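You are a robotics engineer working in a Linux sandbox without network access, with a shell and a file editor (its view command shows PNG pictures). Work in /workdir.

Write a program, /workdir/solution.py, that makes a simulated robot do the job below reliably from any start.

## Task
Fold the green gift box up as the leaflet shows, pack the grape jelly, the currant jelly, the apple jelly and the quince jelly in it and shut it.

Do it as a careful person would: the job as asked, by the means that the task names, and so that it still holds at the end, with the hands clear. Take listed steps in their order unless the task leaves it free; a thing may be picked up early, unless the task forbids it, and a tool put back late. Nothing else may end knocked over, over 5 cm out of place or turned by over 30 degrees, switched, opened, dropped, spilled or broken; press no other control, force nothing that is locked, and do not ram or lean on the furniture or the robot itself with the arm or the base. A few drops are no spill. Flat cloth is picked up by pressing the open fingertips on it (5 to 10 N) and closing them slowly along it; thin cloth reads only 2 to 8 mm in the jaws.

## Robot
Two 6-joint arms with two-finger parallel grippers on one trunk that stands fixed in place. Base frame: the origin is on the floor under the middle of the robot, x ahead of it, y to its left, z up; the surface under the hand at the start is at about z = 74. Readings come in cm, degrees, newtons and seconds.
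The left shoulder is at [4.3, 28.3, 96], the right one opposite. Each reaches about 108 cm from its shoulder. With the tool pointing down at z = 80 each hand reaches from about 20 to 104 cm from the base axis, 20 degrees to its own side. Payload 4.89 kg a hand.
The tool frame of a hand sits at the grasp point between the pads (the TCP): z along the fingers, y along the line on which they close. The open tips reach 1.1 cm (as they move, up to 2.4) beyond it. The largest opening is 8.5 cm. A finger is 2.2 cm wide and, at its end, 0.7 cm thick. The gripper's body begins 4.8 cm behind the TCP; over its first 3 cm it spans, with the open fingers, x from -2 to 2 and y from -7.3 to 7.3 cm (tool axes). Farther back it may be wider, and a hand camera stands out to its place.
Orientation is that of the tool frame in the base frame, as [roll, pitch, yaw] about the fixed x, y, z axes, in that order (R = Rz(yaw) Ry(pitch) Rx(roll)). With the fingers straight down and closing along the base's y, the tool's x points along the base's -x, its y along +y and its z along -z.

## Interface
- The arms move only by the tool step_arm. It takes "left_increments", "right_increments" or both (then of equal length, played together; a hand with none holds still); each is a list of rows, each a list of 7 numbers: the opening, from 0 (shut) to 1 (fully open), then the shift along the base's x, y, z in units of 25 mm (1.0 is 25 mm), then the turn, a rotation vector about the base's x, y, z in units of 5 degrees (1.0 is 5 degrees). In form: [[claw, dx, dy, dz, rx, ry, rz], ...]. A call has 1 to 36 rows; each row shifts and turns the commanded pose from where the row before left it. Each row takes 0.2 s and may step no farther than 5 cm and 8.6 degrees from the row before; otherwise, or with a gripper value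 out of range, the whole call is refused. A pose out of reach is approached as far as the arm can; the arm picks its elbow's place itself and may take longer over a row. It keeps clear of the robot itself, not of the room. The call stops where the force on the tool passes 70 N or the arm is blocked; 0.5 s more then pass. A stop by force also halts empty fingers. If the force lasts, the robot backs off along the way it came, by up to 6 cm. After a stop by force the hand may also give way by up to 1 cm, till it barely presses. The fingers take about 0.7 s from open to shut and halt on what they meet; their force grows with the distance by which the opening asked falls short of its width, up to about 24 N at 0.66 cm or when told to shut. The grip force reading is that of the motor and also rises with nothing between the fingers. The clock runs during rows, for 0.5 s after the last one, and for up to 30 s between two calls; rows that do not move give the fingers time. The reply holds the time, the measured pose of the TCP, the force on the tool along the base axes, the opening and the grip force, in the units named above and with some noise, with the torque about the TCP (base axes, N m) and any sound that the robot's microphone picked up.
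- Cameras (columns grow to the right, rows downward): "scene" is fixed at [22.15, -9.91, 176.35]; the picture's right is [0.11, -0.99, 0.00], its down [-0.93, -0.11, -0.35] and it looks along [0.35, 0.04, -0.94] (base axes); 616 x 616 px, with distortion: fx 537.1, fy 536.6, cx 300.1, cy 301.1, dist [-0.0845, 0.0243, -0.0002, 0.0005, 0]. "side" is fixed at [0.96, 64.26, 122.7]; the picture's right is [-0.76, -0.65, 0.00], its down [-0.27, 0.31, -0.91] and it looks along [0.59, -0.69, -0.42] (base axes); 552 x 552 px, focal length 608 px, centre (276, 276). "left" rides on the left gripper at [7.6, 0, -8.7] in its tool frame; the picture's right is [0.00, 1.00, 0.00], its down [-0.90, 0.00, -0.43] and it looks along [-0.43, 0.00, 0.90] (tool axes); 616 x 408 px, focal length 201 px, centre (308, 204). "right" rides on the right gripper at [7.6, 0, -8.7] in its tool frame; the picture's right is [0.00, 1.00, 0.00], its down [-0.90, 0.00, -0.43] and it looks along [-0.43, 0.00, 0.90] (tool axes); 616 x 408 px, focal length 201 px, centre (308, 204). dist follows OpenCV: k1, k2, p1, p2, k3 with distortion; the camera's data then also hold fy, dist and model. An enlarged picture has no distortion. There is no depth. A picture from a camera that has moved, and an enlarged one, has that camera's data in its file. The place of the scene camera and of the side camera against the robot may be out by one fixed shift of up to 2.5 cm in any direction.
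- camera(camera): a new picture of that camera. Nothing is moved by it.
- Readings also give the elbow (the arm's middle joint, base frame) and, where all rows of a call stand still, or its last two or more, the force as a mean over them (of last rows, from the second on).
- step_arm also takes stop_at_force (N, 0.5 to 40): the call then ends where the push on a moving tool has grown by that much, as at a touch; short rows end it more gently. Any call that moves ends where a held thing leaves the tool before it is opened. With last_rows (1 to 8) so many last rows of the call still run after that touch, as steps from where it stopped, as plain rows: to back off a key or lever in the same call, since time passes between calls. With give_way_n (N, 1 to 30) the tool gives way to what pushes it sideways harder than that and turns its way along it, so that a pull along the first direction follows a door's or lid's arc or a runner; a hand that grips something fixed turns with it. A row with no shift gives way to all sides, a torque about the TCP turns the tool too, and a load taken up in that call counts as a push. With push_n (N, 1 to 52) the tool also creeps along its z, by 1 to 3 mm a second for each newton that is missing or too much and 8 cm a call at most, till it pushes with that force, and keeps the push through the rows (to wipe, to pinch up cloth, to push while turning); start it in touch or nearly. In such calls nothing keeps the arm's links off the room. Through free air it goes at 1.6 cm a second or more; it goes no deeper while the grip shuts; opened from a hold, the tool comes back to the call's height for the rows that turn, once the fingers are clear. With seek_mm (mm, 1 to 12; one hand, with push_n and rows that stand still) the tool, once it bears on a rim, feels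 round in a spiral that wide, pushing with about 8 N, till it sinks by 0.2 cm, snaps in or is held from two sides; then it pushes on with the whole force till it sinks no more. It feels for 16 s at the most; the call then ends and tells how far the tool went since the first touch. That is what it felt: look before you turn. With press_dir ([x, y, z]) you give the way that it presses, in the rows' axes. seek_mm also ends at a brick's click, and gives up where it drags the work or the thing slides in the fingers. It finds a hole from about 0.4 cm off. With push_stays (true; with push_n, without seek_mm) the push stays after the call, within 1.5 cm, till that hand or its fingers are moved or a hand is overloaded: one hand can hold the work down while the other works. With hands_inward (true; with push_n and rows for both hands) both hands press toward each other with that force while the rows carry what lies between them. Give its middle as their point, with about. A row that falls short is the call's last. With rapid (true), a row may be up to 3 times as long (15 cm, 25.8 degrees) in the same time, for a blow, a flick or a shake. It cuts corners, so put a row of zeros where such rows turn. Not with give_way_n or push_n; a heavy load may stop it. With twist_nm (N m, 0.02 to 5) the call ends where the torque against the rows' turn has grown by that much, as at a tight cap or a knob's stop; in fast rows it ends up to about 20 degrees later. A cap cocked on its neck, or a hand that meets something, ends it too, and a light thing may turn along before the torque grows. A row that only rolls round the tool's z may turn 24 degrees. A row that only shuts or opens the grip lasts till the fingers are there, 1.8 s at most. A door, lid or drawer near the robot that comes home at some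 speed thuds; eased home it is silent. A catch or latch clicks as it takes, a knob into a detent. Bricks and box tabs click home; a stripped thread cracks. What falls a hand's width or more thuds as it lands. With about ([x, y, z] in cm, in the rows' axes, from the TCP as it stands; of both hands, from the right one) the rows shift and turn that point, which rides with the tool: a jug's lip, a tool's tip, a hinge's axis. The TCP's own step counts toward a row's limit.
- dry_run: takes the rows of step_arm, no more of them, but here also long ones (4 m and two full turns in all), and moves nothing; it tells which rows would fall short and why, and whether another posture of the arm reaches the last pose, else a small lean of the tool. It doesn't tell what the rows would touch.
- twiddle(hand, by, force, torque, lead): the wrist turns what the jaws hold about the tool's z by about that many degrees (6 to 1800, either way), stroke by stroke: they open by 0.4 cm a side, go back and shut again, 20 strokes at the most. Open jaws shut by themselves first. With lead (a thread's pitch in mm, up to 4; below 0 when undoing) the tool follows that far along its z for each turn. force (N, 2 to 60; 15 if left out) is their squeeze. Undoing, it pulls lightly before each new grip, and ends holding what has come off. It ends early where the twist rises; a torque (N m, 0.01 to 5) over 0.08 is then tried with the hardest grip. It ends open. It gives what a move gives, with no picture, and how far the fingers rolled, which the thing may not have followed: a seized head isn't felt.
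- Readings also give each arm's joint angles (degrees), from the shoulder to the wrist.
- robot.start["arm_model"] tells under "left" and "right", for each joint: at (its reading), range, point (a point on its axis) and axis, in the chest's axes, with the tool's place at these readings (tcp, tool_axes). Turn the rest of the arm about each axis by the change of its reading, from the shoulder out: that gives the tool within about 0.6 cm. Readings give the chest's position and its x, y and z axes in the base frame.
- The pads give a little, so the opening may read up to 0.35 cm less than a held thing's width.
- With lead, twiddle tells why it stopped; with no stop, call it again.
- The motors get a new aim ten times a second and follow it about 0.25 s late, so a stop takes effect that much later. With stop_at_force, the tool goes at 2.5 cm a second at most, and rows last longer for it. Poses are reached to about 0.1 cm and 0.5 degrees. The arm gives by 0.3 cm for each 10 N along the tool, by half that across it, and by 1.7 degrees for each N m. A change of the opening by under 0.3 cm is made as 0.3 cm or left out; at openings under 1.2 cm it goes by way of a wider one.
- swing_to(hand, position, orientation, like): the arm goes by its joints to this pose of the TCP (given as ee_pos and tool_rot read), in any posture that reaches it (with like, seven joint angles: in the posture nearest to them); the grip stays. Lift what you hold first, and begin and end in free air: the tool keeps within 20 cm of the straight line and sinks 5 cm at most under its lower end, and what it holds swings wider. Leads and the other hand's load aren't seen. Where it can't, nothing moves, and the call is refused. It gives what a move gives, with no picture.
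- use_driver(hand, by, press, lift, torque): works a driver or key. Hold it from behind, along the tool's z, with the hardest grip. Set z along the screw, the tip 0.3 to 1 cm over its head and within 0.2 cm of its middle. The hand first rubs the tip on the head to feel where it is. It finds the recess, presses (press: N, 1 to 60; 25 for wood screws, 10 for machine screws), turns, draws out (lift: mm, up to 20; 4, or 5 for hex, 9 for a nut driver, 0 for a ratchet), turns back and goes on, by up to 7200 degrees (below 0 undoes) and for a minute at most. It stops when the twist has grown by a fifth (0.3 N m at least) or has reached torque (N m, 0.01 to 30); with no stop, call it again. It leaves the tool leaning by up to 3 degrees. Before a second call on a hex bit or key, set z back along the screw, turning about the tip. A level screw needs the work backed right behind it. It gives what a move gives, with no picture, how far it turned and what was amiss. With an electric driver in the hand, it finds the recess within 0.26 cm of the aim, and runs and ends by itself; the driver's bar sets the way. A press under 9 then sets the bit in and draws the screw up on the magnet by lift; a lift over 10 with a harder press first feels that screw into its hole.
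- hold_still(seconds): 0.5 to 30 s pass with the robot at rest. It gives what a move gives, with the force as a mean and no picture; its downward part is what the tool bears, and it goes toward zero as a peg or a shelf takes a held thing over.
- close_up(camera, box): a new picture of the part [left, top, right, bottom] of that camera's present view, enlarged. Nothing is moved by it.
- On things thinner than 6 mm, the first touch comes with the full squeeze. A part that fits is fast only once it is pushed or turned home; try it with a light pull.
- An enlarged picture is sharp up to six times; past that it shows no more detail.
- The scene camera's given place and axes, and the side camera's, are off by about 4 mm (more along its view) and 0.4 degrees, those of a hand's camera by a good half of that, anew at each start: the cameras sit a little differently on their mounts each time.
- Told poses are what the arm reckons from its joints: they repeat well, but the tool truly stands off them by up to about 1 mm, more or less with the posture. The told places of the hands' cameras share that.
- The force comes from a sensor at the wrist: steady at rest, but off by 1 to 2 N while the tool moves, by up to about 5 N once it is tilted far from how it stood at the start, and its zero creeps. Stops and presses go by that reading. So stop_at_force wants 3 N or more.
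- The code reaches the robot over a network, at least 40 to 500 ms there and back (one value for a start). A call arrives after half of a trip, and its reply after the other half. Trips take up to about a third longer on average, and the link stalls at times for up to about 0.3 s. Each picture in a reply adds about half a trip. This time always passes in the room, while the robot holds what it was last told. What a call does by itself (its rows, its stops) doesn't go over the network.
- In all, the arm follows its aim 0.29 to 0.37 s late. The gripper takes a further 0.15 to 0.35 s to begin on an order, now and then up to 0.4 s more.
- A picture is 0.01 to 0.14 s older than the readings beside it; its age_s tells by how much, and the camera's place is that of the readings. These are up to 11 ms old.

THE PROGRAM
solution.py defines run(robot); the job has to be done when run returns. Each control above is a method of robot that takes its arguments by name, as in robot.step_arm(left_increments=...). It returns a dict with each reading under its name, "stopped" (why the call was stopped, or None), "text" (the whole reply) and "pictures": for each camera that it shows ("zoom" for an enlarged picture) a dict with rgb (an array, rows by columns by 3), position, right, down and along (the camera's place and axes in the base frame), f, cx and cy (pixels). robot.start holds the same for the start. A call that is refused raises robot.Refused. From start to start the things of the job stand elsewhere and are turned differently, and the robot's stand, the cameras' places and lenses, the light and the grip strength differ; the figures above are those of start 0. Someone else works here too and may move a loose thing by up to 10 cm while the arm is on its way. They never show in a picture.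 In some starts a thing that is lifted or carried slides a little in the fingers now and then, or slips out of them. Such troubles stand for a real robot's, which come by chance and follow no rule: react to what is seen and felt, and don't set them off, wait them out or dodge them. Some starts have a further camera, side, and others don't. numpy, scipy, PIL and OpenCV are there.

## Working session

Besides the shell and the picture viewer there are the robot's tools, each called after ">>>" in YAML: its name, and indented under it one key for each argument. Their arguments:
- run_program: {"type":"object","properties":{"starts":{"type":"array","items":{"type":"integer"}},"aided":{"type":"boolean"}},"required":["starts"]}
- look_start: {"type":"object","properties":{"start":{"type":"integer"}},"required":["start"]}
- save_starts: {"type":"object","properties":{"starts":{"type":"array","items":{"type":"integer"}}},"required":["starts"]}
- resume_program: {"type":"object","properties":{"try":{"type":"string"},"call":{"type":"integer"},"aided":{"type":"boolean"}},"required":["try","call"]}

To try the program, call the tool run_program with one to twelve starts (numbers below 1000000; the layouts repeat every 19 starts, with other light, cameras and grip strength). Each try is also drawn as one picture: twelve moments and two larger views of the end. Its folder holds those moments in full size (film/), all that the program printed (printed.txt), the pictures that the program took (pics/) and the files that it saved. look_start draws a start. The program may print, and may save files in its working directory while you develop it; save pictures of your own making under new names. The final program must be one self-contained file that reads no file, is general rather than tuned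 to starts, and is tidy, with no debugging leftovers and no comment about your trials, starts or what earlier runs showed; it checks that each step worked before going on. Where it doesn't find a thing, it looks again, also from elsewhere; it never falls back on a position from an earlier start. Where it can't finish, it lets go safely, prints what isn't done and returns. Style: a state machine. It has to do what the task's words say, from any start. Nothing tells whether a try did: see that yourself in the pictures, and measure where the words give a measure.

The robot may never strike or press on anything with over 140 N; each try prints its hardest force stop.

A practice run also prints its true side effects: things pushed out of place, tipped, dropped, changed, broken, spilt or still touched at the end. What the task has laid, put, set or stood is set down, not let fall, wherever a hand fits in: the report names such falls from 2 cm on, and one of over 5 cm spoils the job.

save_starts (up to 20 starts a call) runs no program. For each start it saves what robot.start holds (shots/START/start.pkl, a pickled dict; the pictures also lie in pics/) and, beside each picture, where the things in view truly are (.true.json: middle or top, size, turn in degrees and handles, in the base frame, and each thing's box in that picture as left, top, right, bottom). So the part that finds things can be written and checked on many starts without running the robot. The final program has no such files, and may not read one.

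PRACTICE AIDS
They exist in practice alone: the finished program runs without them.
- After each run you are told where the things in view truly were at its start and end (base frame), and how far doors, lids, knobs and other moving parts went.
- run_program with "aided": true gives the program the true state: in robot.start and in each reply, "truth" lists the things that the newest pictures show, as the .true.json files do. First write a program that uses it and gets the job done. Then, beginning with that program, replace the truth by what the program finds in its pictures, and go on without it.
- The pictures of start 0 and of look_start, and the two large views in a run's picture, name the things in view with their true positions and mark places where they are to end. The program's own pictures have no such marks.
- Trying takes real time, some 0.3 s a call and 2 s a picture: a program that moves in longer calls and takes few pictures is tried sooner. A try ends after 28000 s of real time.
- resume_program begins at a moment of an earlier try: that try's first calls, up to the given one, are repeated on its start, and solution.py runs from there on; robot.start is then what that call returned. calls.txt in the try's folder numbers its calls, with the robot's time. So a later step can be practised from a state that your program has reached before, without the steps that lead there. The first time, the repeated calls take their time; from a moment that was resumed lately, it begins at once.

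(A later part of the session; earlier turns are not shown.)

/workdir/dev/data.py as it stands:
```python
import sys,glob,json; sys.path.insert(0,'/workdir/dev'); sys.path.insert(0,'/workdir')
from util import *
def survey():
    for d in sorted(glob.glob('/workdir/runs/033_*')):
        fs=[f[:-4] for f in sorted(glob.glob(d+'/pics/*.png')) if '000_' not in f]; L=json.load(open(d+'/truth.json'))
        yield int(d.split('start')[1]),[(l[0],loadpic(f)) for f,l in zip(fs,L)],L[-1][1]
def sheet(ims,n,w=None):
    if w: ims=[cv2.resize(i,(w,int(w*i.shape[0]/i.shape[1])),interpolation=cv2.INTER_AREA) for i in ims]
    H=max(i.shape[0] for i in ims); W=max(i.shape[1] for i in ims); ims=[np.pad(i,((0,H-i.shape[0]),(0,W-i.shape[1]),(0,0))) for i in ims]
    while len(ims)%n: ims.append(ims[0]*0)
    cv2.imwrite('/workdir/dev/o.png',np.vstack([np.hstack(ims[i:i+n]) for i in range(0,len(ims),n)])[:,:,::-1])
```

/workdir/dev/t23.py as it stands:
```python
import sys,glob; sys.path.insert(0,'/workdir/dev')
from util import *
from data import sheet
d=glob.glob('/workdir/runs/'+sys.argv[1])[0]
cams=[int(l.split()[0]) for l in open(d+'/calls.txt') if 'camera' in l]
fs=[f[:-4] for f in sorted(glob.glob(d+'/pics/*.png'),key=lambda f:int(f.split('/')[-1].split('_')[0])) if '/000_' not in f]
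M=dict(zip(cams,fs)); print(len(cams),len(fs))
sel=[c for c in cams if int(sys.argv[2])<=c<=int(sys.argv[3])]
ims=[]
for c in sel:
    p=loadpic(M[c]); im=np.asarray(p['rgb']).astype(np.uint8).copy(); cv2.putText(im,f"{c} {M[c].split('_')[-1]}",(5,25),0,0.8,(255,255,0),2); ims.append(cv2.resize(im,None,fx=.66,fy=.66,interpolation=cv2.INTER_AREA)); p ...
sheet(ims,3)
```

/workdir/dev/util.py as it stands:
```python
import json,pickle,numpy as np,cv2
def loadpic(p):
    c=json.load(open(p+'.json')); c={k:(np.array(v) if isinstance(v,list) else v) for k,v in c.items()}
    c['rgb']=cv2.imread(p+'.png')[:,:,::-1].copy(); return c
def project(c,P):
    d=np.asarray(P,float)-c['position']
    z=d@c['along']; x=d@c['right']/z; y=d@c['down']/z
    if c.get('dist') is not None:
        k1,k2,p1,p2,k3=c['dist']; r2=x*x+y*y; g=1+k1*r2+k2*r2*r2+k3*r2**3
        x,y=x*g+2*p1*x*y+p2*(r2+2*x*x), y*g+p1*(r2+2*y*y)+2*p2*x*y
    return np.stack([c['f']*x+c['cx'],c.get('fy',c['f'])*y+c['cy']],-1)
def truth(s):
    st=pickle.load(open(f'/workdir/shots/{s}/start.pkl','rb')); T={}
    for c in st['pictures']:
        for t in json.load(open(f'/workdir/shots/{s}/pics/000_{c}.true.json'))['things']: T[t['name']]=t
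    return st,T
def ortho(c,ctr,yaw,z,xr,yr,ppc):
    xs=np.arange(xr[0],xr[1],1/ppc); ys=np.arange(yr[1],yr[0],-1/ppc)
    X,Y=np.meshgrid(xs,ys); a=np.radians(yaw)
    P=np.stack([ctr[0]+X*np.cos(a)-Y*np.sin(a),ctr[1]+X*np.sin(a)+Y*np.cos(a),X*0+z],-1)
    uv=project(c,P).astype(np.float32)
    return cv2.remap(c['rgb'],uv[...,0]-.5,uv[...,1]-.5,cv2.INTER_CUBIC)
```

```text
truly, at the start (base frame, cm): green gift box middle [69.9, 5.2, 74.1], turned -149.0 degrees; grape jelly middle [62.6, 25.8, 76.0], turned -147.0 degrees; green gift box inside top [70.0, 5.1, 74.3], turned -149.0 degrees; currant jelly middle [69.0, -34.5, 76.0], turned 5.0 degrees; apple jelly middle [72.2, 31.2, 76.0], turned 30.0 degrees; quince jelly middle [92.0, -27.1, 76.0], turned -84.0 degrees; green gift box left front ear middle [74.3, 19.5, 74.1], turned to -0.0 degrees (shut 90.0, open 0.0); green gift box inner wall middle [61.8, 18.7, 74.1], turned to -0.0 degrees (shut 90.0, open 0.0); green gift box wall top middle [63.3, 16.3, 74.1], turned to -0.0 degrees (shut 90.0, open 0.0); green gift box front wall middle [64.7, 13.8, 74.1], turned to -0.0 degrees (shut 90.0, open 0.0); yellow round brick middle [64.6, -50.6, 75.2], turned -86.0 degrees; green gift box right lid wing middle [71.3, -16.9, 74.1], turned to 0.0 degrees (shut 90.0, open 0.0); red two-by-four building plate middle [71.3, -51.9, 74.5], turned -90.0 degrees; black two-by-four brick middle [58.3, -52.1, 75.2], turned 93.0 degrees; green gift box left side middle [79.5, 11.0, 74.1], turned to -0.0 degrees (shut 90.0, open 0.0); green gift box lid flap middle [84.5, -19.2, 74.1], turned to 0.0 degrees (shut 90.0, open 0.0)
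truly, at the end (base frame, cm): green gift box middle [68.3, 1.6, 74.1], turned -162.0 degrees; grape jelly middle [71.0, 4.7, 76.3], turned -36.0 degrees; green gift box inside top [68.4, 1.5, 74.3], turned -162.0 degrees; currant jelly middle [72.6, -0.8, 76.3], turned -67.0 degrees; apple jelly middle [64.4, 2.5, 76.3], turned 138.0 degrees; quince jelly middle [66.2, -2.7, 76.3], turned 27.0 degrees; green gift box wall top middle [66.2, 8.4, 79.3], turned to 87.4 degrees (shut 90.0, open 0.0); green gift box right back ear middle [64.9, -6.9, 76.7], turned to 89.5 degrees (shut 90.0, open 0.0); green gift box left front ear middle [71.6, 10.1, 76.7], turned to 89.6 degrees (shut 90.0, open 0.0); green gift box back wall middle [70.6, -5.5, 76.7], turned to 87.6 degrees (shut 90.0, open 0.0); green gift box front wall middle [66.1, 8.7, 76.7], turned to 89.4 degrees (shut 90.0, open 0.0); green gift box inner wall middle [66.3, 8.0, 76.8], turned to 91.8 degrees (shut 90.0, open 0.0); green gift box lid flap middle [66.4, 7.6, 77.0], turned to 86.7 degrees (shut 90.0, open 0.0); green gift box right front ear middle [60.7, 6.7, 76.7], turned to 89.6 degrees (shut 90.0, open 0.0); green gift box left back ear middle [76.0, -3.4, 76.7], turned to 89.5 degrees (shut 90.0, open 0.0); green gift box lid middle [68.5, 0.9, 79.2], turned to 93.0 degrees (shut 90.0, open 0.0)
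truly, parts that move: green gift box left front ear turns from 90 (shut) to 0 (open) degrees: -0 at the start, -68.1 to 151.4 on the way, 89.6 at the end; green gift box inner wall turns from 90 (shut) to 0 (open) degrees: -0 at the start, -0 to 108.9 on the way, 91.8 at the end; green gift box wall top turns from 90 (shut) to 0 (open) degrees: -0 at the start, -0 to 98.1 on the way, 87.4 at the end; green gift box front wall turns from 90 (shut) to 0 (open) degrees: -0 at the start, -0 to 90.5 on the way, 89.4 at the end; green gift box right lid wing turns from 90 (shut) to 0 (open) degrees: 0 at the start, 0 to 156.5 on the way, 92.8 at the end; green gift box left side turns from 90 (shut) to 0 (open) degrees: -0 at the start, -0 to 157.6 on the way, 90.4 at the end; green gift box lid flap turns from 90 (shut) to 0 (open) degrees: 0 at the start, 0 to 102.8 on the way, 86.7 at the end; green gift box right front ear turns from 90 (shut) to 0 (open) degrees: -0 at the start, -71.8 to 149.5 on the way, 89.6 at the end
The box is folded, packed and shut.

start 132: the program ran to its end; ended at 829 s after 432 calls; force stops 0; side effects: none; picture: runs/050_start132/film.png
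truly, at the start (base frame, cm): green gift box middle [72.9, -10.2, 74.1], turned 48.0 degrees; grape jelly middle [57.2, 24.2, 76.0], turned 24.0 degrees; green gift box inside top [72.8, -10.1, 74.3], turned 48.0 degrees; currant jelly middle [58.4, -41.7, 76.0], turned 116.0 degrees; apple jelly middle [75.4, 17.8, 76.0], turned -57.0 degrees; quince jelly middle [88.2, -51.5, 76.0], turned -115.0 degrees; green gift box lid flap middle [51.9, 8.9, 74.1], turned to 0.0 degrees (shut 90.0, open 0.0); green gift box lid middle [58.5, 2.8, 74.1], turned to -0.0 degrees (shut 90.0, open 0.0); green gift box right lid wing middle [65.1, 10.6, 74.1], turned to 0.0 degrees (shut 90.0, open 0.0); green gift box left lid wing middle [51.5, -4.5, 74.1], turned to 0.0 degrees (shut 90.0, open 0.0); green gift box back wall middle [65.5, -3.5, 74.1], turned to -0.0 degrees (shut 90.0, open 0.0); green gift box right back ear middle [73.1, 4.8, 74.1], turned to 0.0 degrees (shut 90.0, open 0.0); green gift box left back ear middle [58.0, -11.8, 74.1], turned to 0.0 degrees (shut 90.0, open 0.0); green gift box right side middle [80.4, -1.9, 74.1], turned to -0.0 degrees (shut 90.0, open 0.0); black two-by-four brick middle [58.3, -62.1, 75.2], turned 93.0 degrees; yellow round brick middle [64.6, -60.6, 75.2], turned -86.0 degrees
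truly, at the end (base frame, cm): green gift box middle [67.5, -18.6, 74.1], turned -7.0 degrees; grape jelly middle [71.4, -15.6, 76.3], turned -72.0 degrees; green gift box inside top [67.5, -18.5, 74.3], turned -7.0 degrees; currant jelly middle [70.7, -21.0, 76.3], turned 20.0 degrees; apple jelly middle [64.6, -14.7, 76.3], turned 26.0 degrees; quince jelly middle [64.1, -19.9, 76.3], turned 12.0 degrees; yellow round brick middle [64.6, -60.6, 75.2], turned -86.0 degrees; red two-by-four building plate middle [71.3, -61.9, 74.5], turned -90.0 degrees; green gift box wall top middle [66.7, -25.7, 79.3], turned to 88.1 degrees (shut 90.0, open 0.0); black two-by-four brick middle [58.3, -62.1, 75.2], turned 93.0 degrees; green gift box front wall middle [66.6, -26.0, 76.7], turned to 89.4 degrees (shut 90.0, open 0.0); green gift box right front ear middle [72.3, -26.4, 76.7], turned to 89.6 degrees (shut 90.0, open 0.0); green gift box inner wall middle [66.7, -25.3, 76.8], turned to 91.1 degrees (shut 90.0, open 0.0); green gift box lid flap middle [66.8, -24.9, 77.0], turned to 86.7 degrees (shut 90.0, open 0.0); black round brick middle [64.5, -67.1, 75.2], turned 87.0 degrees; green gift box left front ear middle [61.0, -25.0, 76.7], turned to 89.6 degrees (shut 90.0, open 0.0)
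truly, parts that move: green gift box lid flap turns from 90 (shut) to 0 (open) degrees: 0 at the start, 0 to 106.5 on the way, 86.7 at the end; green gift box lid turns from 90 (shut) to 0 (open) degrees: -0 at the start, -0.8 to 93 on the way, 93 at the end; green gift box right lid wing turns from 90 (shut) to 0 (open) degrees: 0 at the start, 0 to 159.1 on the way, 94 at the end; green gift box left lid wing turns from 90 (shut) to 0 (open) degrees: 0 at the start, 0 to 156.9 on the way, 92.8 at the end; green gift box back wall turns from 90 (shut) to 0 (open) degrees: -0 at the start, -0 to 90.5 on the way, 87.6 at the end; green gift box right back ear turns from 90 (shut) to 0 (open) degrees: 0 at the start, -60.8 to 150.5 on the way, 89.5 at the end; green gift box left back ear turns from 90 (shut) to 0 (open) degrees: 0 at the start, -71.1 to 153 on the way, 89.4 at the end; green gift box right side turns from 90 (shut) to 0 (open) degrees: -0 at the start, -0 to 155.5 on the way, 90.3 at the end
pack the grape jelly: the move was stopped: stopped in row 3 (left hand): the held thing left the tool; the commanded pose is now the measured one
The box is folded, packed and shut.

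start 137: the program ran to its end; ended at 854 s after 383 calls; force stops 0; side effects: none; picture: runs/050_start137/film.png
truly, at the start (base frame, cm): green gift box middle [69.5, -13.5, 74.1], turned -11.0 degrees; grape jelly middle [61.7, 16.9, 76.0], turned 111.0 degrees; green gift box inside top [69.5, -13.3, 74.3], turned -11.0 degrees; currant jelly middle [76.5, -46.6, 76.0], turned -105.0 degrees; apple jelly middle [79.6, 21.8, 76.0], turned -89.0 degrees; quince jelly middle [84.6, -35.2, 76.0], turned 51.0 degrees; green gift box left lid wing middle [63.2, 7.8, 74.1], turned to 0.0 degrees (shut 90.0, open 0.0); green gift box left back ear middle [60.4, -1.7, 74.1], turned to 0.0 degrees (shut 90.0, open 0.0); green gift box left front ear middle [56.6, -21.2, 74.1], turned to -0.0 degrees (shut 90.0, open 0.0); green gift box inner wall middle [66.5, -28.9, 74.1], turned to -0.0 degrees (shut 90.0, open 0.0); green gift box lid middle [73.1, 5.6, 74.1], turned to 0.0 degrees (shut 90.0, open 0.0); green gift box wall top middle [67.1, -26.1, 74.1], turned to -0.0 degrees (shut 90.0, open 0.0); green gift box front wall middle [67.6, -23.3, 74.1], turned to -0.0 degrees (shut 90.0, open 0.0); green gift box lid flap middle [74.8, 14.4, 74.1], turned to 0.0 degrees (shut 90.0, open 0.0); green gift box back wall middle [71.4, -3.7, 74.1], turned to -0.0 degrees (shut 90.0, open 0.0); green gift box left side middle [58.5, -11.4, 74.1], turned to -0.0 degrees (shut 90.0, open 0.0)
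truly, at the end (base frame, cm): green gift box middle [67.8, -17.2, 74.1], turned -7.0 degrees; grape jelly middle [71.4, -13.8, 76.3], turned -166.0 degrees; green gift box inside top [67.8, -17.1, 74.3], turned -7.0 degrees; currant jelly middle [70.9, -19.6, 76.3], turned 159.0 degrees; apple jelly middle [64.8, -13.0, 76.3], turned -6.0 degrees; quince jelly middle [64.1, -18.5, 76.3], turned 134.0 degrees; yellow round brick middle [64.5, -55.7, 75.2], turned -86.0 degrees; red two-by-four building plate middle [71.3, -57.0, 74.5], turned -90.0 degrees; black two-by-four brick middle [58.3, -57.2, 75.2], turned 93.0 degrees; green gift box wall top middle [66.9, -24.3, 79.3], turned to 88.2 degrees (shut 90.0, open 0.0); black round brick middle [64.5, -62.1, 75.2], turned 87.0 degrees; green gift box front wall middle [66.9, -24.6, 76.7], turned to 89.4 degrees (shut 90.0, open 0.0); green gift box right front ear middle [72.6, -25.0, 76.7], turned to 89.6 degrees (shut 90.0, open 0.0); green gift box inner wall middle [67.0, -23.9, 76.8], turned to 91.0 degrees (shut 90.0, open 0.0); green gift box lid flap middle [67.0, -23.5, 76.9], turned to 86.3 degrees (shut 90.0, open 0.0); green gift box left front ear middle [61.3, -23.6, 76.7], turned to 89.6 degrees (shut 90.0, open 0.0)
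truly, parts that move: green gift box left lid wing turns from 90 (shut) to 0 (open) degrees: 0 at the start, 0 to 156.6 on the way, 92.8 at the end; green gift box left back ear turns from 90 (shut) to 0 (open) degrees: 0 at the start, -70 to 151.5 on the way, 89.5 at the end; green gift box left front ear turns from 90 (shut) to 0 (open) degrees: -0 at the start, -70 to 151.4 on the way, 89.6 at the end; green gift box inner wall turns from 90 (shut) to 0 (open) degrees: -0 at the start, -0 to 108.6 on the way, 91 at the end; green gift box lid turns from 90 (shut) to 0 (open) degrees: 0 at the start, -0.8 to 93.4 on the way, 93.4 at the end; green gift box wall top turns from 90 (shut) to 0 (open) degrees: -0 at the start, -0 to 98.2 on the way, 88.2 at the end; green gift box front wall turns from 90 (shut) to 0 (open) degrees: -0 at the start, -0 to 90.5 on the way, 89.4 at the end; green gift box lid flap turns from 90 (shut) to 0 (open) degrees: 0 at the start, 0 to 106.7 on the way, 86.3 at the end
The box is folded, packed and shut.

start 145: the program ran to its end; ended at 861 s after 417 calls; force stops 0; side effects: none; picture: runs/050_start145/film.png
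truly, at the start (base frame, cm): green gift box middle [74.2, -6.1, 74.1], turned 8.0 degrees; grape jelly middle [81.2, 25.9, 76.0], turned -105.0 degrees; green gift box inside top [74.2, -5.9, 74.3], turned 8.0 degrees; currant jelly middle [68.2, -37.2, 76.0], turned -137.0 degrees; apple jelly middle [88.8, 22.6, 76.0], turned -45.0 degrees; quince jelly middle [87.4, -46.5, 76.0], turned -60.0 degrees; green gift box left front ear middle [64.5, -17.6, 74.1], turned to -0.0 degrees (shut 90.0, open 0.0); green gift box inner wall middle [76.4, -21.6, 74.1], turned to -0.0 degrees (shut 90.0, open 0.0); green gift box wall top middle [76.0, -18.8, 74.1], turned to -0.0 degrees (shut 90.0, open 0.0); green gift box front wall middle [75.6, -16.0, 74.1], turned to -0.0 degrees (shut 90.0, open 0.0); green gift box left side middle [63.1, -7.7, 74.1], turned to -0.0 degrees (shut 90.0, open 0.0); black two-by-four brick middle [68.3, -57.1, 75.2], turned 93.0 degrees; yellow round brick middle [74.6, -55.6, 75.2], turned -86.0 degrees; green gift box right front ear middle [86.7, -14.4, 74.1], turned to -0.0 degrees (shut 90.0, open 0.0)
truly, at the end (base frame, cm): green gift box middle [80.3, -0.7, 74.1], turned 7.0 degrees; grape jelly middle [83.5, 2.9, 76.3], turned -128.0 degrees; green gift box inside top [80.3, -0.5, 74.3], turned 7.0 degrees; currant jelly middle [77.4, -3.1, 76.3], turned -41.0 degrees; apple jelly middle [76.6, 2.4, 76.3], turned -39.0 degrees; quince jelly middle [84.0, -2.1, 76.3], turned 36.0 degrees; green gift box left front ear middle [75.4, -8.4, 76.7], turned to 89.6 degrees (shut 90.0, open 0.0); green gift box wall top middle [81.1, -7.8, 79.3], turned to 87.8 degrees (shut 90.0, open 0.0); green gift box left back ear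 middle [73.7, 5.7, 76.7], turned to 89.4 degrees (shut 90.0, open 0.0); green gift box back wall middle [79.4, 6.8, 76.7], turned to 87.6 degrees (shut 90.0, open 0.0); green gift box front wall middle [81.2, -8.1, 76.7], turned to 89.4 degrees (shut 90.0, open 0.0); green gift box inner wall middle [81.1, -7.4, 76.8], turned to 91.4 degrees (shut 90.0, open 0.0); green gift box lid flap middle [81.0, -6.9, 76.9], turned to 86.4 degrees (shut 90.0, open 0.0); green gift box right back ear middle [85.2, 7.0, 76.7], turned to 89.5 degrees (shut 90.0, open 0.0); green gift box left side middle [71.7, -1.7, 76.7], turned to 89.4 degrees (shut 90.0, open 0.0); green gift box left lid wing middle [72.2, -1.2, 77.2], turned to 94.5 degrees (shut 90.0, open 0.0)
truly, parts that move: green gift box left front ear turns from 90 (shut) to 0 (open) degrees: -0 at the start, -74.4 to 147.6 on the way, 89.6 at the end; green gift box inner wall turns from 90 (shut) to 0 (open) degrees: -0 at the start, -0 to 109 on the way, 91.4 at the end; green gift box wall top turns from 90 (shut) to 0 (open) degrees: -0 at the start, -0 to 98.1 on the way, 87.8 at the end; green gift box front wall turns from 90 (shut) to 0 (open) degrees: -0 at the start, -0 to 90.5 on the way, 89.4 at the end; green gift box left side turns from 90 (shut) to 0 (open) degrees: -0 at the start, -0 to 159.6 on the way, 89.4 at the end; green gift box right front ear turns from 90 (shut) to 0 (open) degrees: -0 at the start, -62.6 to 151.2 on the way, 89.6 at the end; green gift box left lid wing turns from 90 (shut) to 0 (open) degrees: 0 at the start, 0 to 159.6 on the way, 94.5 at the end; green gift box lid flap turns from 90 (shut) to 0 (open) degrees: 0 at the start, 0 to 106.4 on the way, 86.4 at the end
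pack the apple jelly: the apple jelly is not in its place
The box is folded, packed and shut.

start 164: the program ran to its end; ended at 800 s after 403 calls; force stops 0; side effects: none; picture: runs/050_start164/film.png
truly, at the start (base frame, cm): green gift box middle [74.2, -6.1, 74.1], turned 8.0 degrees; grape jelly middle [81.2, 25.9, 76.0], turned -105.0 degrees; green gift box inside top [74.2, -6.0, 74.3], turned 8.0 degrees; currant jelly middle [68.2, -37.3, 76.0], turned -137.0 degrees; apple jelly middle [88.8, 22.6, 76.0], turned -45.0 degrees; quince jelly middle [87.4, -46.5, 76.0], turned -60.0 degrees; green gift box lid middle [71.5, 13.1, 74.1], turned to 0.0 degrees (shut 90.0, open 0.0); green gift box left lid wing middle [61.4, 12.0, 74.1], turned to 0.0 degrees (shut 90.0, open 0.0); green gift box lid flap middle [70.2, 22.0, 74.1], turned to 0.0 degrees (shut 90.0, open 0.0); green gift box back wall middle [72.8, 3.8, 74.1], turned to -0.0 degrees (shut 90.0, open 0.0); green gift box left back ear middle [61.7, 2.1, 74.1], turned to 0.0 degrees (shut 90.0, open 0.0); green gift box right lid wing middle [81.5, 14.8, 74.1], turned to 0.0 degrees (shut 90.0, open 0.0); green gift box right back ear middle [83.9, 5.3, 74.1], turned to 0.0 degrees (shut 90.0, open 0.0); green gift box left side middle [63.1, -7.7, 74.1], turned to -0.0 degrees (shut 90.0, open 0.0); yellow round brick middle [74.5, -55.7, 75.2], turned -86.0 degrees; black two-by-four brick middle [68.3, -57.2, 75.2], turned 93.0 degrees
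truly, at the end (base frame, cm): green gift box middle [79.9, -2.2, 74.1], turned 6.0 degrees; grape jelly middle [82.9, 1.5, 76.3], turned -129.0 degrees; green gift box inside top [79.9, -2.1, 74.3], turned 6.0 degrees; currant jelly middle [83.3, -4.0, 76.3], turned 139.0 degrees; apple jelly middle [76.1, 1.1, 76.3], turned 48.0 degrees; quince jelly middle [76.8, -4.5, 76.3], turned 20.0 degrees; green gift box left front ear middle [74.9, -9.9, 76.7], turned to 89.6 degrees (shut 90.0, open 0.0); green gift box wall top middle [80.6, -9.3, 79.3], turned to 88.2 degrees (shut 90.0, open 0.0); green gift box left back ear middle [73.4, 4.2, 76.7], turned to 89.5 degrees (shut 90.0, open 0.0); green gift box back wall middle [79.1, 5.3, 76.7], turned to 87.5 degrees (shut 90.0, open 0.0); green gift box front wall middle [80.7, -9.6, 76.7], turned to 89.4 degrees (shut 90.0, open 0.0); green gift box inner wall middle [80.6, -8.9, 76.8], turned to 91.0 degrees (shut 90.0, open 0.0); green gift box lid flap middle [80.5, -8.5, 77.1], turned to 87.0 degrees (shut 90.0, open 0.0); green gift box right back ear middle [84.9, 5.4, 76.7], turned to 89.5 degrees (shut 90.0, open 0.0); yellow round brick middle [74.5, -55.7, 75.2], turned -86.0 degrees; green gift box right front ear middle [86.3, -8.7, 76.7], turned to 89.6 degrees (shut 90.0, open 0.0)
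truly, parts that move: green gift box lid turns from 90 (shut) to 0 (open) degrees: 0 at the start, -0.9 to 92.7 on the way, 92.7 at the end; green gift box left lid wing turns from 90 (shut) to 0 (open) degrees: 0 at the start, 0 to 157.2 on the way, 93.1 at the end; green gift box lid flap turns from 90 (shut) to 0 (open) degrees: 0 at the start, 0 to 106.1 on the way, 87 at the end; green gift box back wall turns from 90 (shut) to 0 (open) degrees: -0 at the start, -0.1 to 90.5 on the way, 87.5 at the end; green gift box left back ear turns from 90 (shut) to 0 (open) degrees: 0 at the start, -68.4 to 152.3 on the way, 89.5 at the end; green gift box right lid wing turns from 90 (shut) to 0 (open) degrees: 0 at the start, 0 to 158 on the way, 93.5 at the end; green gift box right back ear turns from 90 (shut) to 0 (open) degrees: 0 at the start, -68 to 152 on the way, 89.5 at the end; green gift box left side turns from 90 (shut) to 0 (open) degrees: -0 at the start, -0 to 157.7 on the way, 90 at the end
The box is folded, packed and shut.

start 183: the program ran to its end; ended at 895 s after 414 calls; force stops 0; side effects: none; picture: runs/050_start183/film.png
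truly, at the start (base frame, cm): green gift box middle [74.2, -6.1, 74.1], turned 8.0 degrees; grape jelly middle [81.2, 25.9, 76.0], turned -105.0 degrees; green gift box inside top [74.2, -6.0, 74.3], turned 8.0 degrees; currant jelly middle [68.2, -37.3, 76.0], turned -137.0 degrees; apple jelly middle [88.8, 22.6, 76.0], turned -45.0 degrees; quince jelly middle [87.4, -46.5, 76.0], turned -60.0 degrees; green gift box lid middle [71.5, 13.1, 74.1], turned to 0.0 degrees (shut 90.0, open 0.0); green gift box lid flap middle [70.2, 22.0, 74.1], turned to 0.0 degrees (shut 90.0, open 0.0); green gift box left lid wing middle [61.4, 12.0, 74.1], turned to 0.0 degrees (shut 90.0, open 0.0); green gift box right lid wing middle [81.5, 14.8, 74.1], turned to 0.0 degrees (shut 90.0, open 0.0); green gift box back wall middle [72.8, 3.8, 74.1], turned to -0.0 degrees (shut 90.0, open 0.0); green gift box left back ear middle [61.7, 2.1, 74.1], turned to 0.0 degrees (shut 90.0, open 0.0); green gift box right back ear middle [83.9, 5.3, 74.1], turned to 0.0 degrees (shut 90.0, open 0.0); green gift box left side middle [63.1, -7.7, 74.1], turned to -0.0 degrees (shut 90.0, open 0.0); green gift box right side middle [85.3, -4.6, 74.1], turned to -0.0 degrees (shut 90.0, open 0.0); green gift box left front ear middle [64.5, -17.6, 74.1], turned to -0.0 degrees (shut 90.0, open 0.0)
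truly, at the end (base frame, cm): green gift box middle [79.8, -2.5, 74.1], turned 5.0 degrees; grape jelly middle [83.0, 1.4, 76.3], turned -144.0 degrees; green gift box inside top [79.8, -2.3, 74.3], turned 5.0 degrees; currant jelly middle [83.4, -4.0, 76.3], turned 139.0 degrees; apple jelly middle [76.3, 0.8, 76.3], turned 140.0 degrees; quince jelly middle [76.8, -4.5, 76.3], turned 79.0 degrees; green gift box left front ear middle [74.7, -10.0, 76.7], turned to 89.6 degrees (shut 90.0, open 0.0); green gift box wall top middle [80.5, -9.5, 79.3], turned to 88.6 degrees (shut 90.0, open 0.0); green gift box left back ear middle [73.4, 4.1, 76.7], turned to 89.5 degrees (shut 90.0, open 0.0); green gift box back wall middle [79.2, 5.0, 76.7], turned to 88.5 degrees (shut 90.0, open 0.0); green gift box front wall middle [80.5, -9.9, 76.7], turned to 89.4 degrees (shut 90.0, open 0.0); green gift box inner wall middle [80.4, -9.1, 76.8], turned to 90.6 degrees (shut 90.0, open 0.0); green gift box lid flap middle [80.4, -8.7, 76.8], turned to 86.9 degrees (shut 90.0, open 0.0); green gift box right back ear middle [84.9, 5.1, 76.7], turned to 89.5 degrees (shut 90.0, open 0.0); green gift box right front ear middle [86.1, -9.0, 76.7], turned to 89.6 degrees (shut 90.0, open 0.0); yellow round brick middle [74.5, -55.7, 75.2], turned -86.0 degrees
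truly, parts that move: green gift box lid turns from 90 (shut) to 0 (open) degrees: 0 at the start, -0.9 to 93 on the way, 93 at the end; green gift box lid flap turns from 90 (shut) to 0 (open) degrees: 0 at the start, 0 to 106.9 on the way, 86.9 at the end; green gift box left lid wing turns from 90 (shut) to 0 (open) degrees: 0 at the start, 0 to 160.9 on the way, 95.5 at the end; green gift box right lid wing turns from 90 (shut) to 0 (open) degrees: 0 at the start, 0 to 160.4 on the way, 95 at the end; green gift box back wall turns from 90 (shut) to 0 (open) degrees: -0 at the start, -0 to 90.5 on the way, 88.5 at the end; green gift box left back ear turns from 90 (shut) to 0 (open) degrees: 0 at the start, -72.7 to 151 on the way, 89.5 at the end; green gift box right back ear turns from 90 (shut) to 0 (open) degrees: 0 at the start, -65.6 to 150.5 on the way, 89.5 at the end; green gift box left side turns from 90 (shut) to 0 (open) degrees: -0 at the start, -0 to 159.1 on the way, 89.4 at the end
The box is folded, packed and shut.
```

```bash
cd /workdir
python - <<'EOF'
import cv2,glob,numpy as np,json
ims=[]
for d in sorted(glob.glob('/workdir/runs/050_start*')):
    fs=sorted(glob.glob(d+'/pics/*.png'),key=lambda f:int(f.split('/')[-1].split('_')[0]))[-2:]
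    best=None
    for f in fs:
        im=cv2.imread(f); b,g,r=[im[...,k].astype(float) for k in range(3)]
        m=((g-r)/(g+r+12)>0.1)&(g>1.06*b+1)
        if best is None or m.sum()>best[0]: best=(m.sum(),im,m)
    _,im,m=best; ys,xs=np.nonzero(m); cx,cy=int(np.median(xs)),int(np.median(ys))
    x0=int(np.clip(cx-120,0,616-240)); y0=int(np.clip(cy-100,0,408-200))
    c=cv2.resize(im[y0:y0+200,x0:x0+240],None,fx=1.3,fy=1.3,interpolation=cv2.INTER_CUBIC); cv2.putText(c,d.split('start')[1],(4,22),0,0.7,(0,255,255),2); ims.append(c)
cv2.imwrite('/workdir/dev/ends.png',np.vstack([np.hstack(ims[i:i+4]) for i in (0,4,8)]))
EOF
grep -n camera runs/050_start145/calls.txt | tail -32 | awk '{print $1,$2}' | tr '\n' ';'
```

```text
312:312 629.5;313:313 629.8;315:315 636.2;322:322 654.5;323:323 654.8;330:330 668.5;332:332 674.4;338:338 688.4;339:339 688.7;346:346 702.2;348:348 711.4;355:355 730.1;356:356 730.4;363:363 744.0;366:366 750.3;367:367 750.6;369:369 754.5;370:370 754.8;372:372 759.9;374:374 763.2;376:376 767.3;378:378 771.5;381:381 782.2;387:387 795.9;388:388 796.2;395:395 809.3;397:397 812.4;398:398 812.7;400:400 817.7;401:401 818.0;415:415 858.0;416:416 858.3;
```

View /workdir/dev/ends.png

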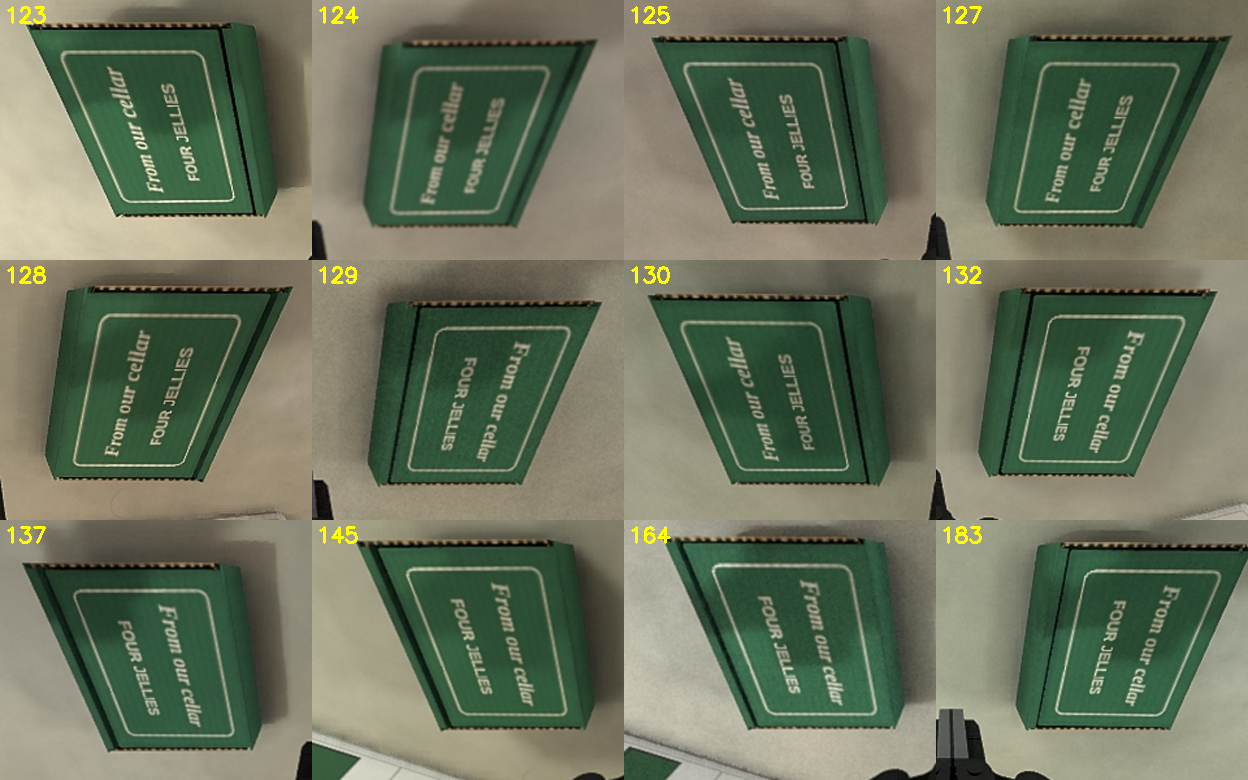

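```bash
cd /workdir && python dev/t23.py 050_start145 348 372
```

```text
98 98
348 [89.  37.1 87. ]; 355 [75.9 13.1 87.6]; 356 [ 62.5 -28.9 104.6]; 363 [76.  13.  88.2]; 366 [ 50.4  20.1 118.6]; 367 [ 50.5 -24.1 118.7]; 369 [ 70.9  14.2 102.5]; 370 [ 74.8 -17.4 102.5]; 372 [71.8  7.4 92.1]; 
```

View /workdir/dev/o.png

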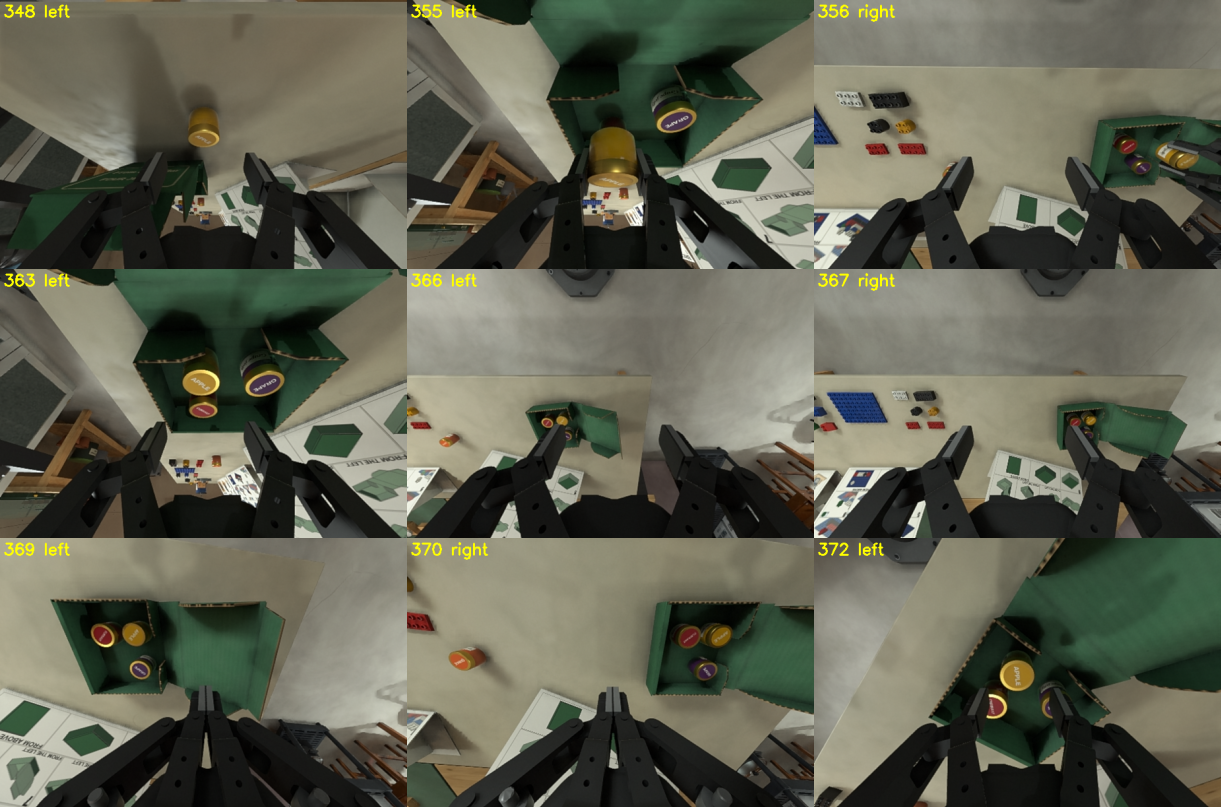

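```bash
cd /workdir && md5sum solution.py runs/050_start183/solution.py && python -m py_compile solution.py && grep -n "^import\|^from" solution.py && grep -nE "open\(|pickle|truth|imwrite|\.save|debug|TODO|start [0-9]|trial[s ]|earlier run|layout" solution.py; echo ---; grep -n "print(" solution.py; echo ---; sed -n 1,30p solution.py; echo ---; grep -n "# " solution.py | grep -v -- "-----" | cut -c1-150; cat runs/050_start*/printed.txt | sort | uniq -c
```

```text
aad2ebe67cd404cd2f9864075f9d01e3  solution.py
aad2ebe67cd404cd2f9864075f9d01e3  runs/050_start183/solution.py
7:from collections import Counter, namedtuple
9:import cv2
10:import numpy as np
11:from scipy import ndimage
12:from scipy.spatial.transform import Rotation
---
1673:            print(f"The {name} jelly is in the box, but could not be stood upright.")
1790:                print(f"{self.state}: {trouble}")
1797:            print(f"withdrawing: {trouble}")
1799:        print("Not done: " + ", ".join(left) if left else "The box is folded, packed and shut.")
---
"""Fold the green gift box as its leaflet shows, pack four jellies in it and shut it.

Lengths are in cm, angles in degrees, forces in N.  Points of the box are given in the box frame:
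its origin is on the table under the middle of the box's floor, y runs toward the lid, x toward
the robot (mirrored where need be, the blank being symmetric) and z up.
"""
from collections import Counter, namedtuple

import cv2
import numpy as np
from scipy import ndimage
from scipy.spatial.transform import Rotation

HANDS = ("left", "right")
UP = np.array([0.0, 0.0, 1.0])
Pose = namedtuple("Pose", "place axes grip")


class Setback(Exception):
    """A step did not work out; the job looks again and goes on from what it sees."""


def other_hand(hand):
    return HANDS[1 - HANDS.index(hand)]


def vec(*values):
    return np.array(values, float)


---
51:SHOULDERS = {"left": vec(6, 42, 96), "right": vec(6, -42, 96)}  # the centres of the wrists' reach
111:        self.holding = set()  # hands that keep pressing while the other one moves
112:        self.loaded = False  # whether a hand carries something that it must not lose
199:# A panel is hinged to its parent along the line that lies `hinge` cm from the middle of the flat
200:# blank in the direction `out`; it reaches `length` cm beyond that line.
315:MOUNT_SPREAD = vec(0.25, 0.25, 0.25, 0.3, 0.3, 0.3)  # how far a hand camera may sit off its told pose
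316:EDGE_BLEED = 0.3  # pixels by which the brighter table spreads over the card's edge
317:NEAREST = 1.5  # the least depth at which a camera sees things
335:        self.evidence = self.green.astype(np.float32) - self.bright  # for the box +1, against it -1
420:        inner = np.maximum(rim, deeper)  # the card's cut edge is not green
530:    if not box.lid_lies_flat and box["lid"] < 15:  # the empty box rests as well on its open lid as on its floor
551:    blueness = colours[:, 2] / colours[:, 0]  # the floor and the leaflet are bluer than the table
615:# A jar that has fallen may rest any way up.  `cap` points from its bottom to its cap.
646:    metallic = np.clip((1.02 - saturation - 0.25 * value) / 0.1, 0, 1)  # apple jelly has the same hue, but richer
748:        self.edges = self.edges or [(vec(-1, 0, 0), 12.0)]  # the blank's floor does lie on the table
809:# What a step needs, in the box frame: patches (x0, x1, y0, y1) free for the fingers, spots that have
810:# to be on the table, and where the wrists of the front hand and the lid hand have to get to.
820:GREATEST_SKEW = 20.0  # of the box's y axis against the line of the shoulders
873:TABLE_MIDDLE = (70.0, -5.0)  # the middle of where the robot searches
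904:        self.views = []  # the newest ones
905:        self.jars = {}  # name: place
906:        self.packed = {}  # name: place in the box frame
907:        self.settled = None  # the box where it was last found to have room
909:    # ---- poses
939:    # ---- moves
983:    # ---- looks
1031:    # ---- room to work
1108:    DWELL = 7.0  # seconds for which a fold is held so that its crease sets
1409:SLOTS = [(x, y) for y in (-1.9, 3.5) for x in (-3.4, 3.4)]  # clear of the flap and the wings
1410:GRASP_HEIGHT, CARRY_HEIGHT = 3.2, 10.0  # of the TCP above the table
1414:# Balls (place in the tool frame, radius) that cover the open fingers, the knuckles, the wrist and the camera.
1418:Load = namedtuple("Load", "name hand trail")  # the trail of poses begins where the jar was taken
1439:        self.mistaken = []  # sightings that a closer look did not bear out
1570:    # ---- taking and carrying
1679:        self.observe({"back wall": self.box["back wall"]}, rounds=2)  # the hand may have brushed the open lid
1700:    # ---- righting a fallen jar
1765:        self.changing = []  # the panels that the present step may have moved
1806:    # ---- recovery
1835:    # ---- states
     12 The box is folded, packed and shut.
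      1 pack the apple jelly: the apple jelly is not in its place
      1 pack the grape jelly: the move was stopped: stopped in row 3 (left hand): the held thing left the tool; the commanded pose is now the measured one
```

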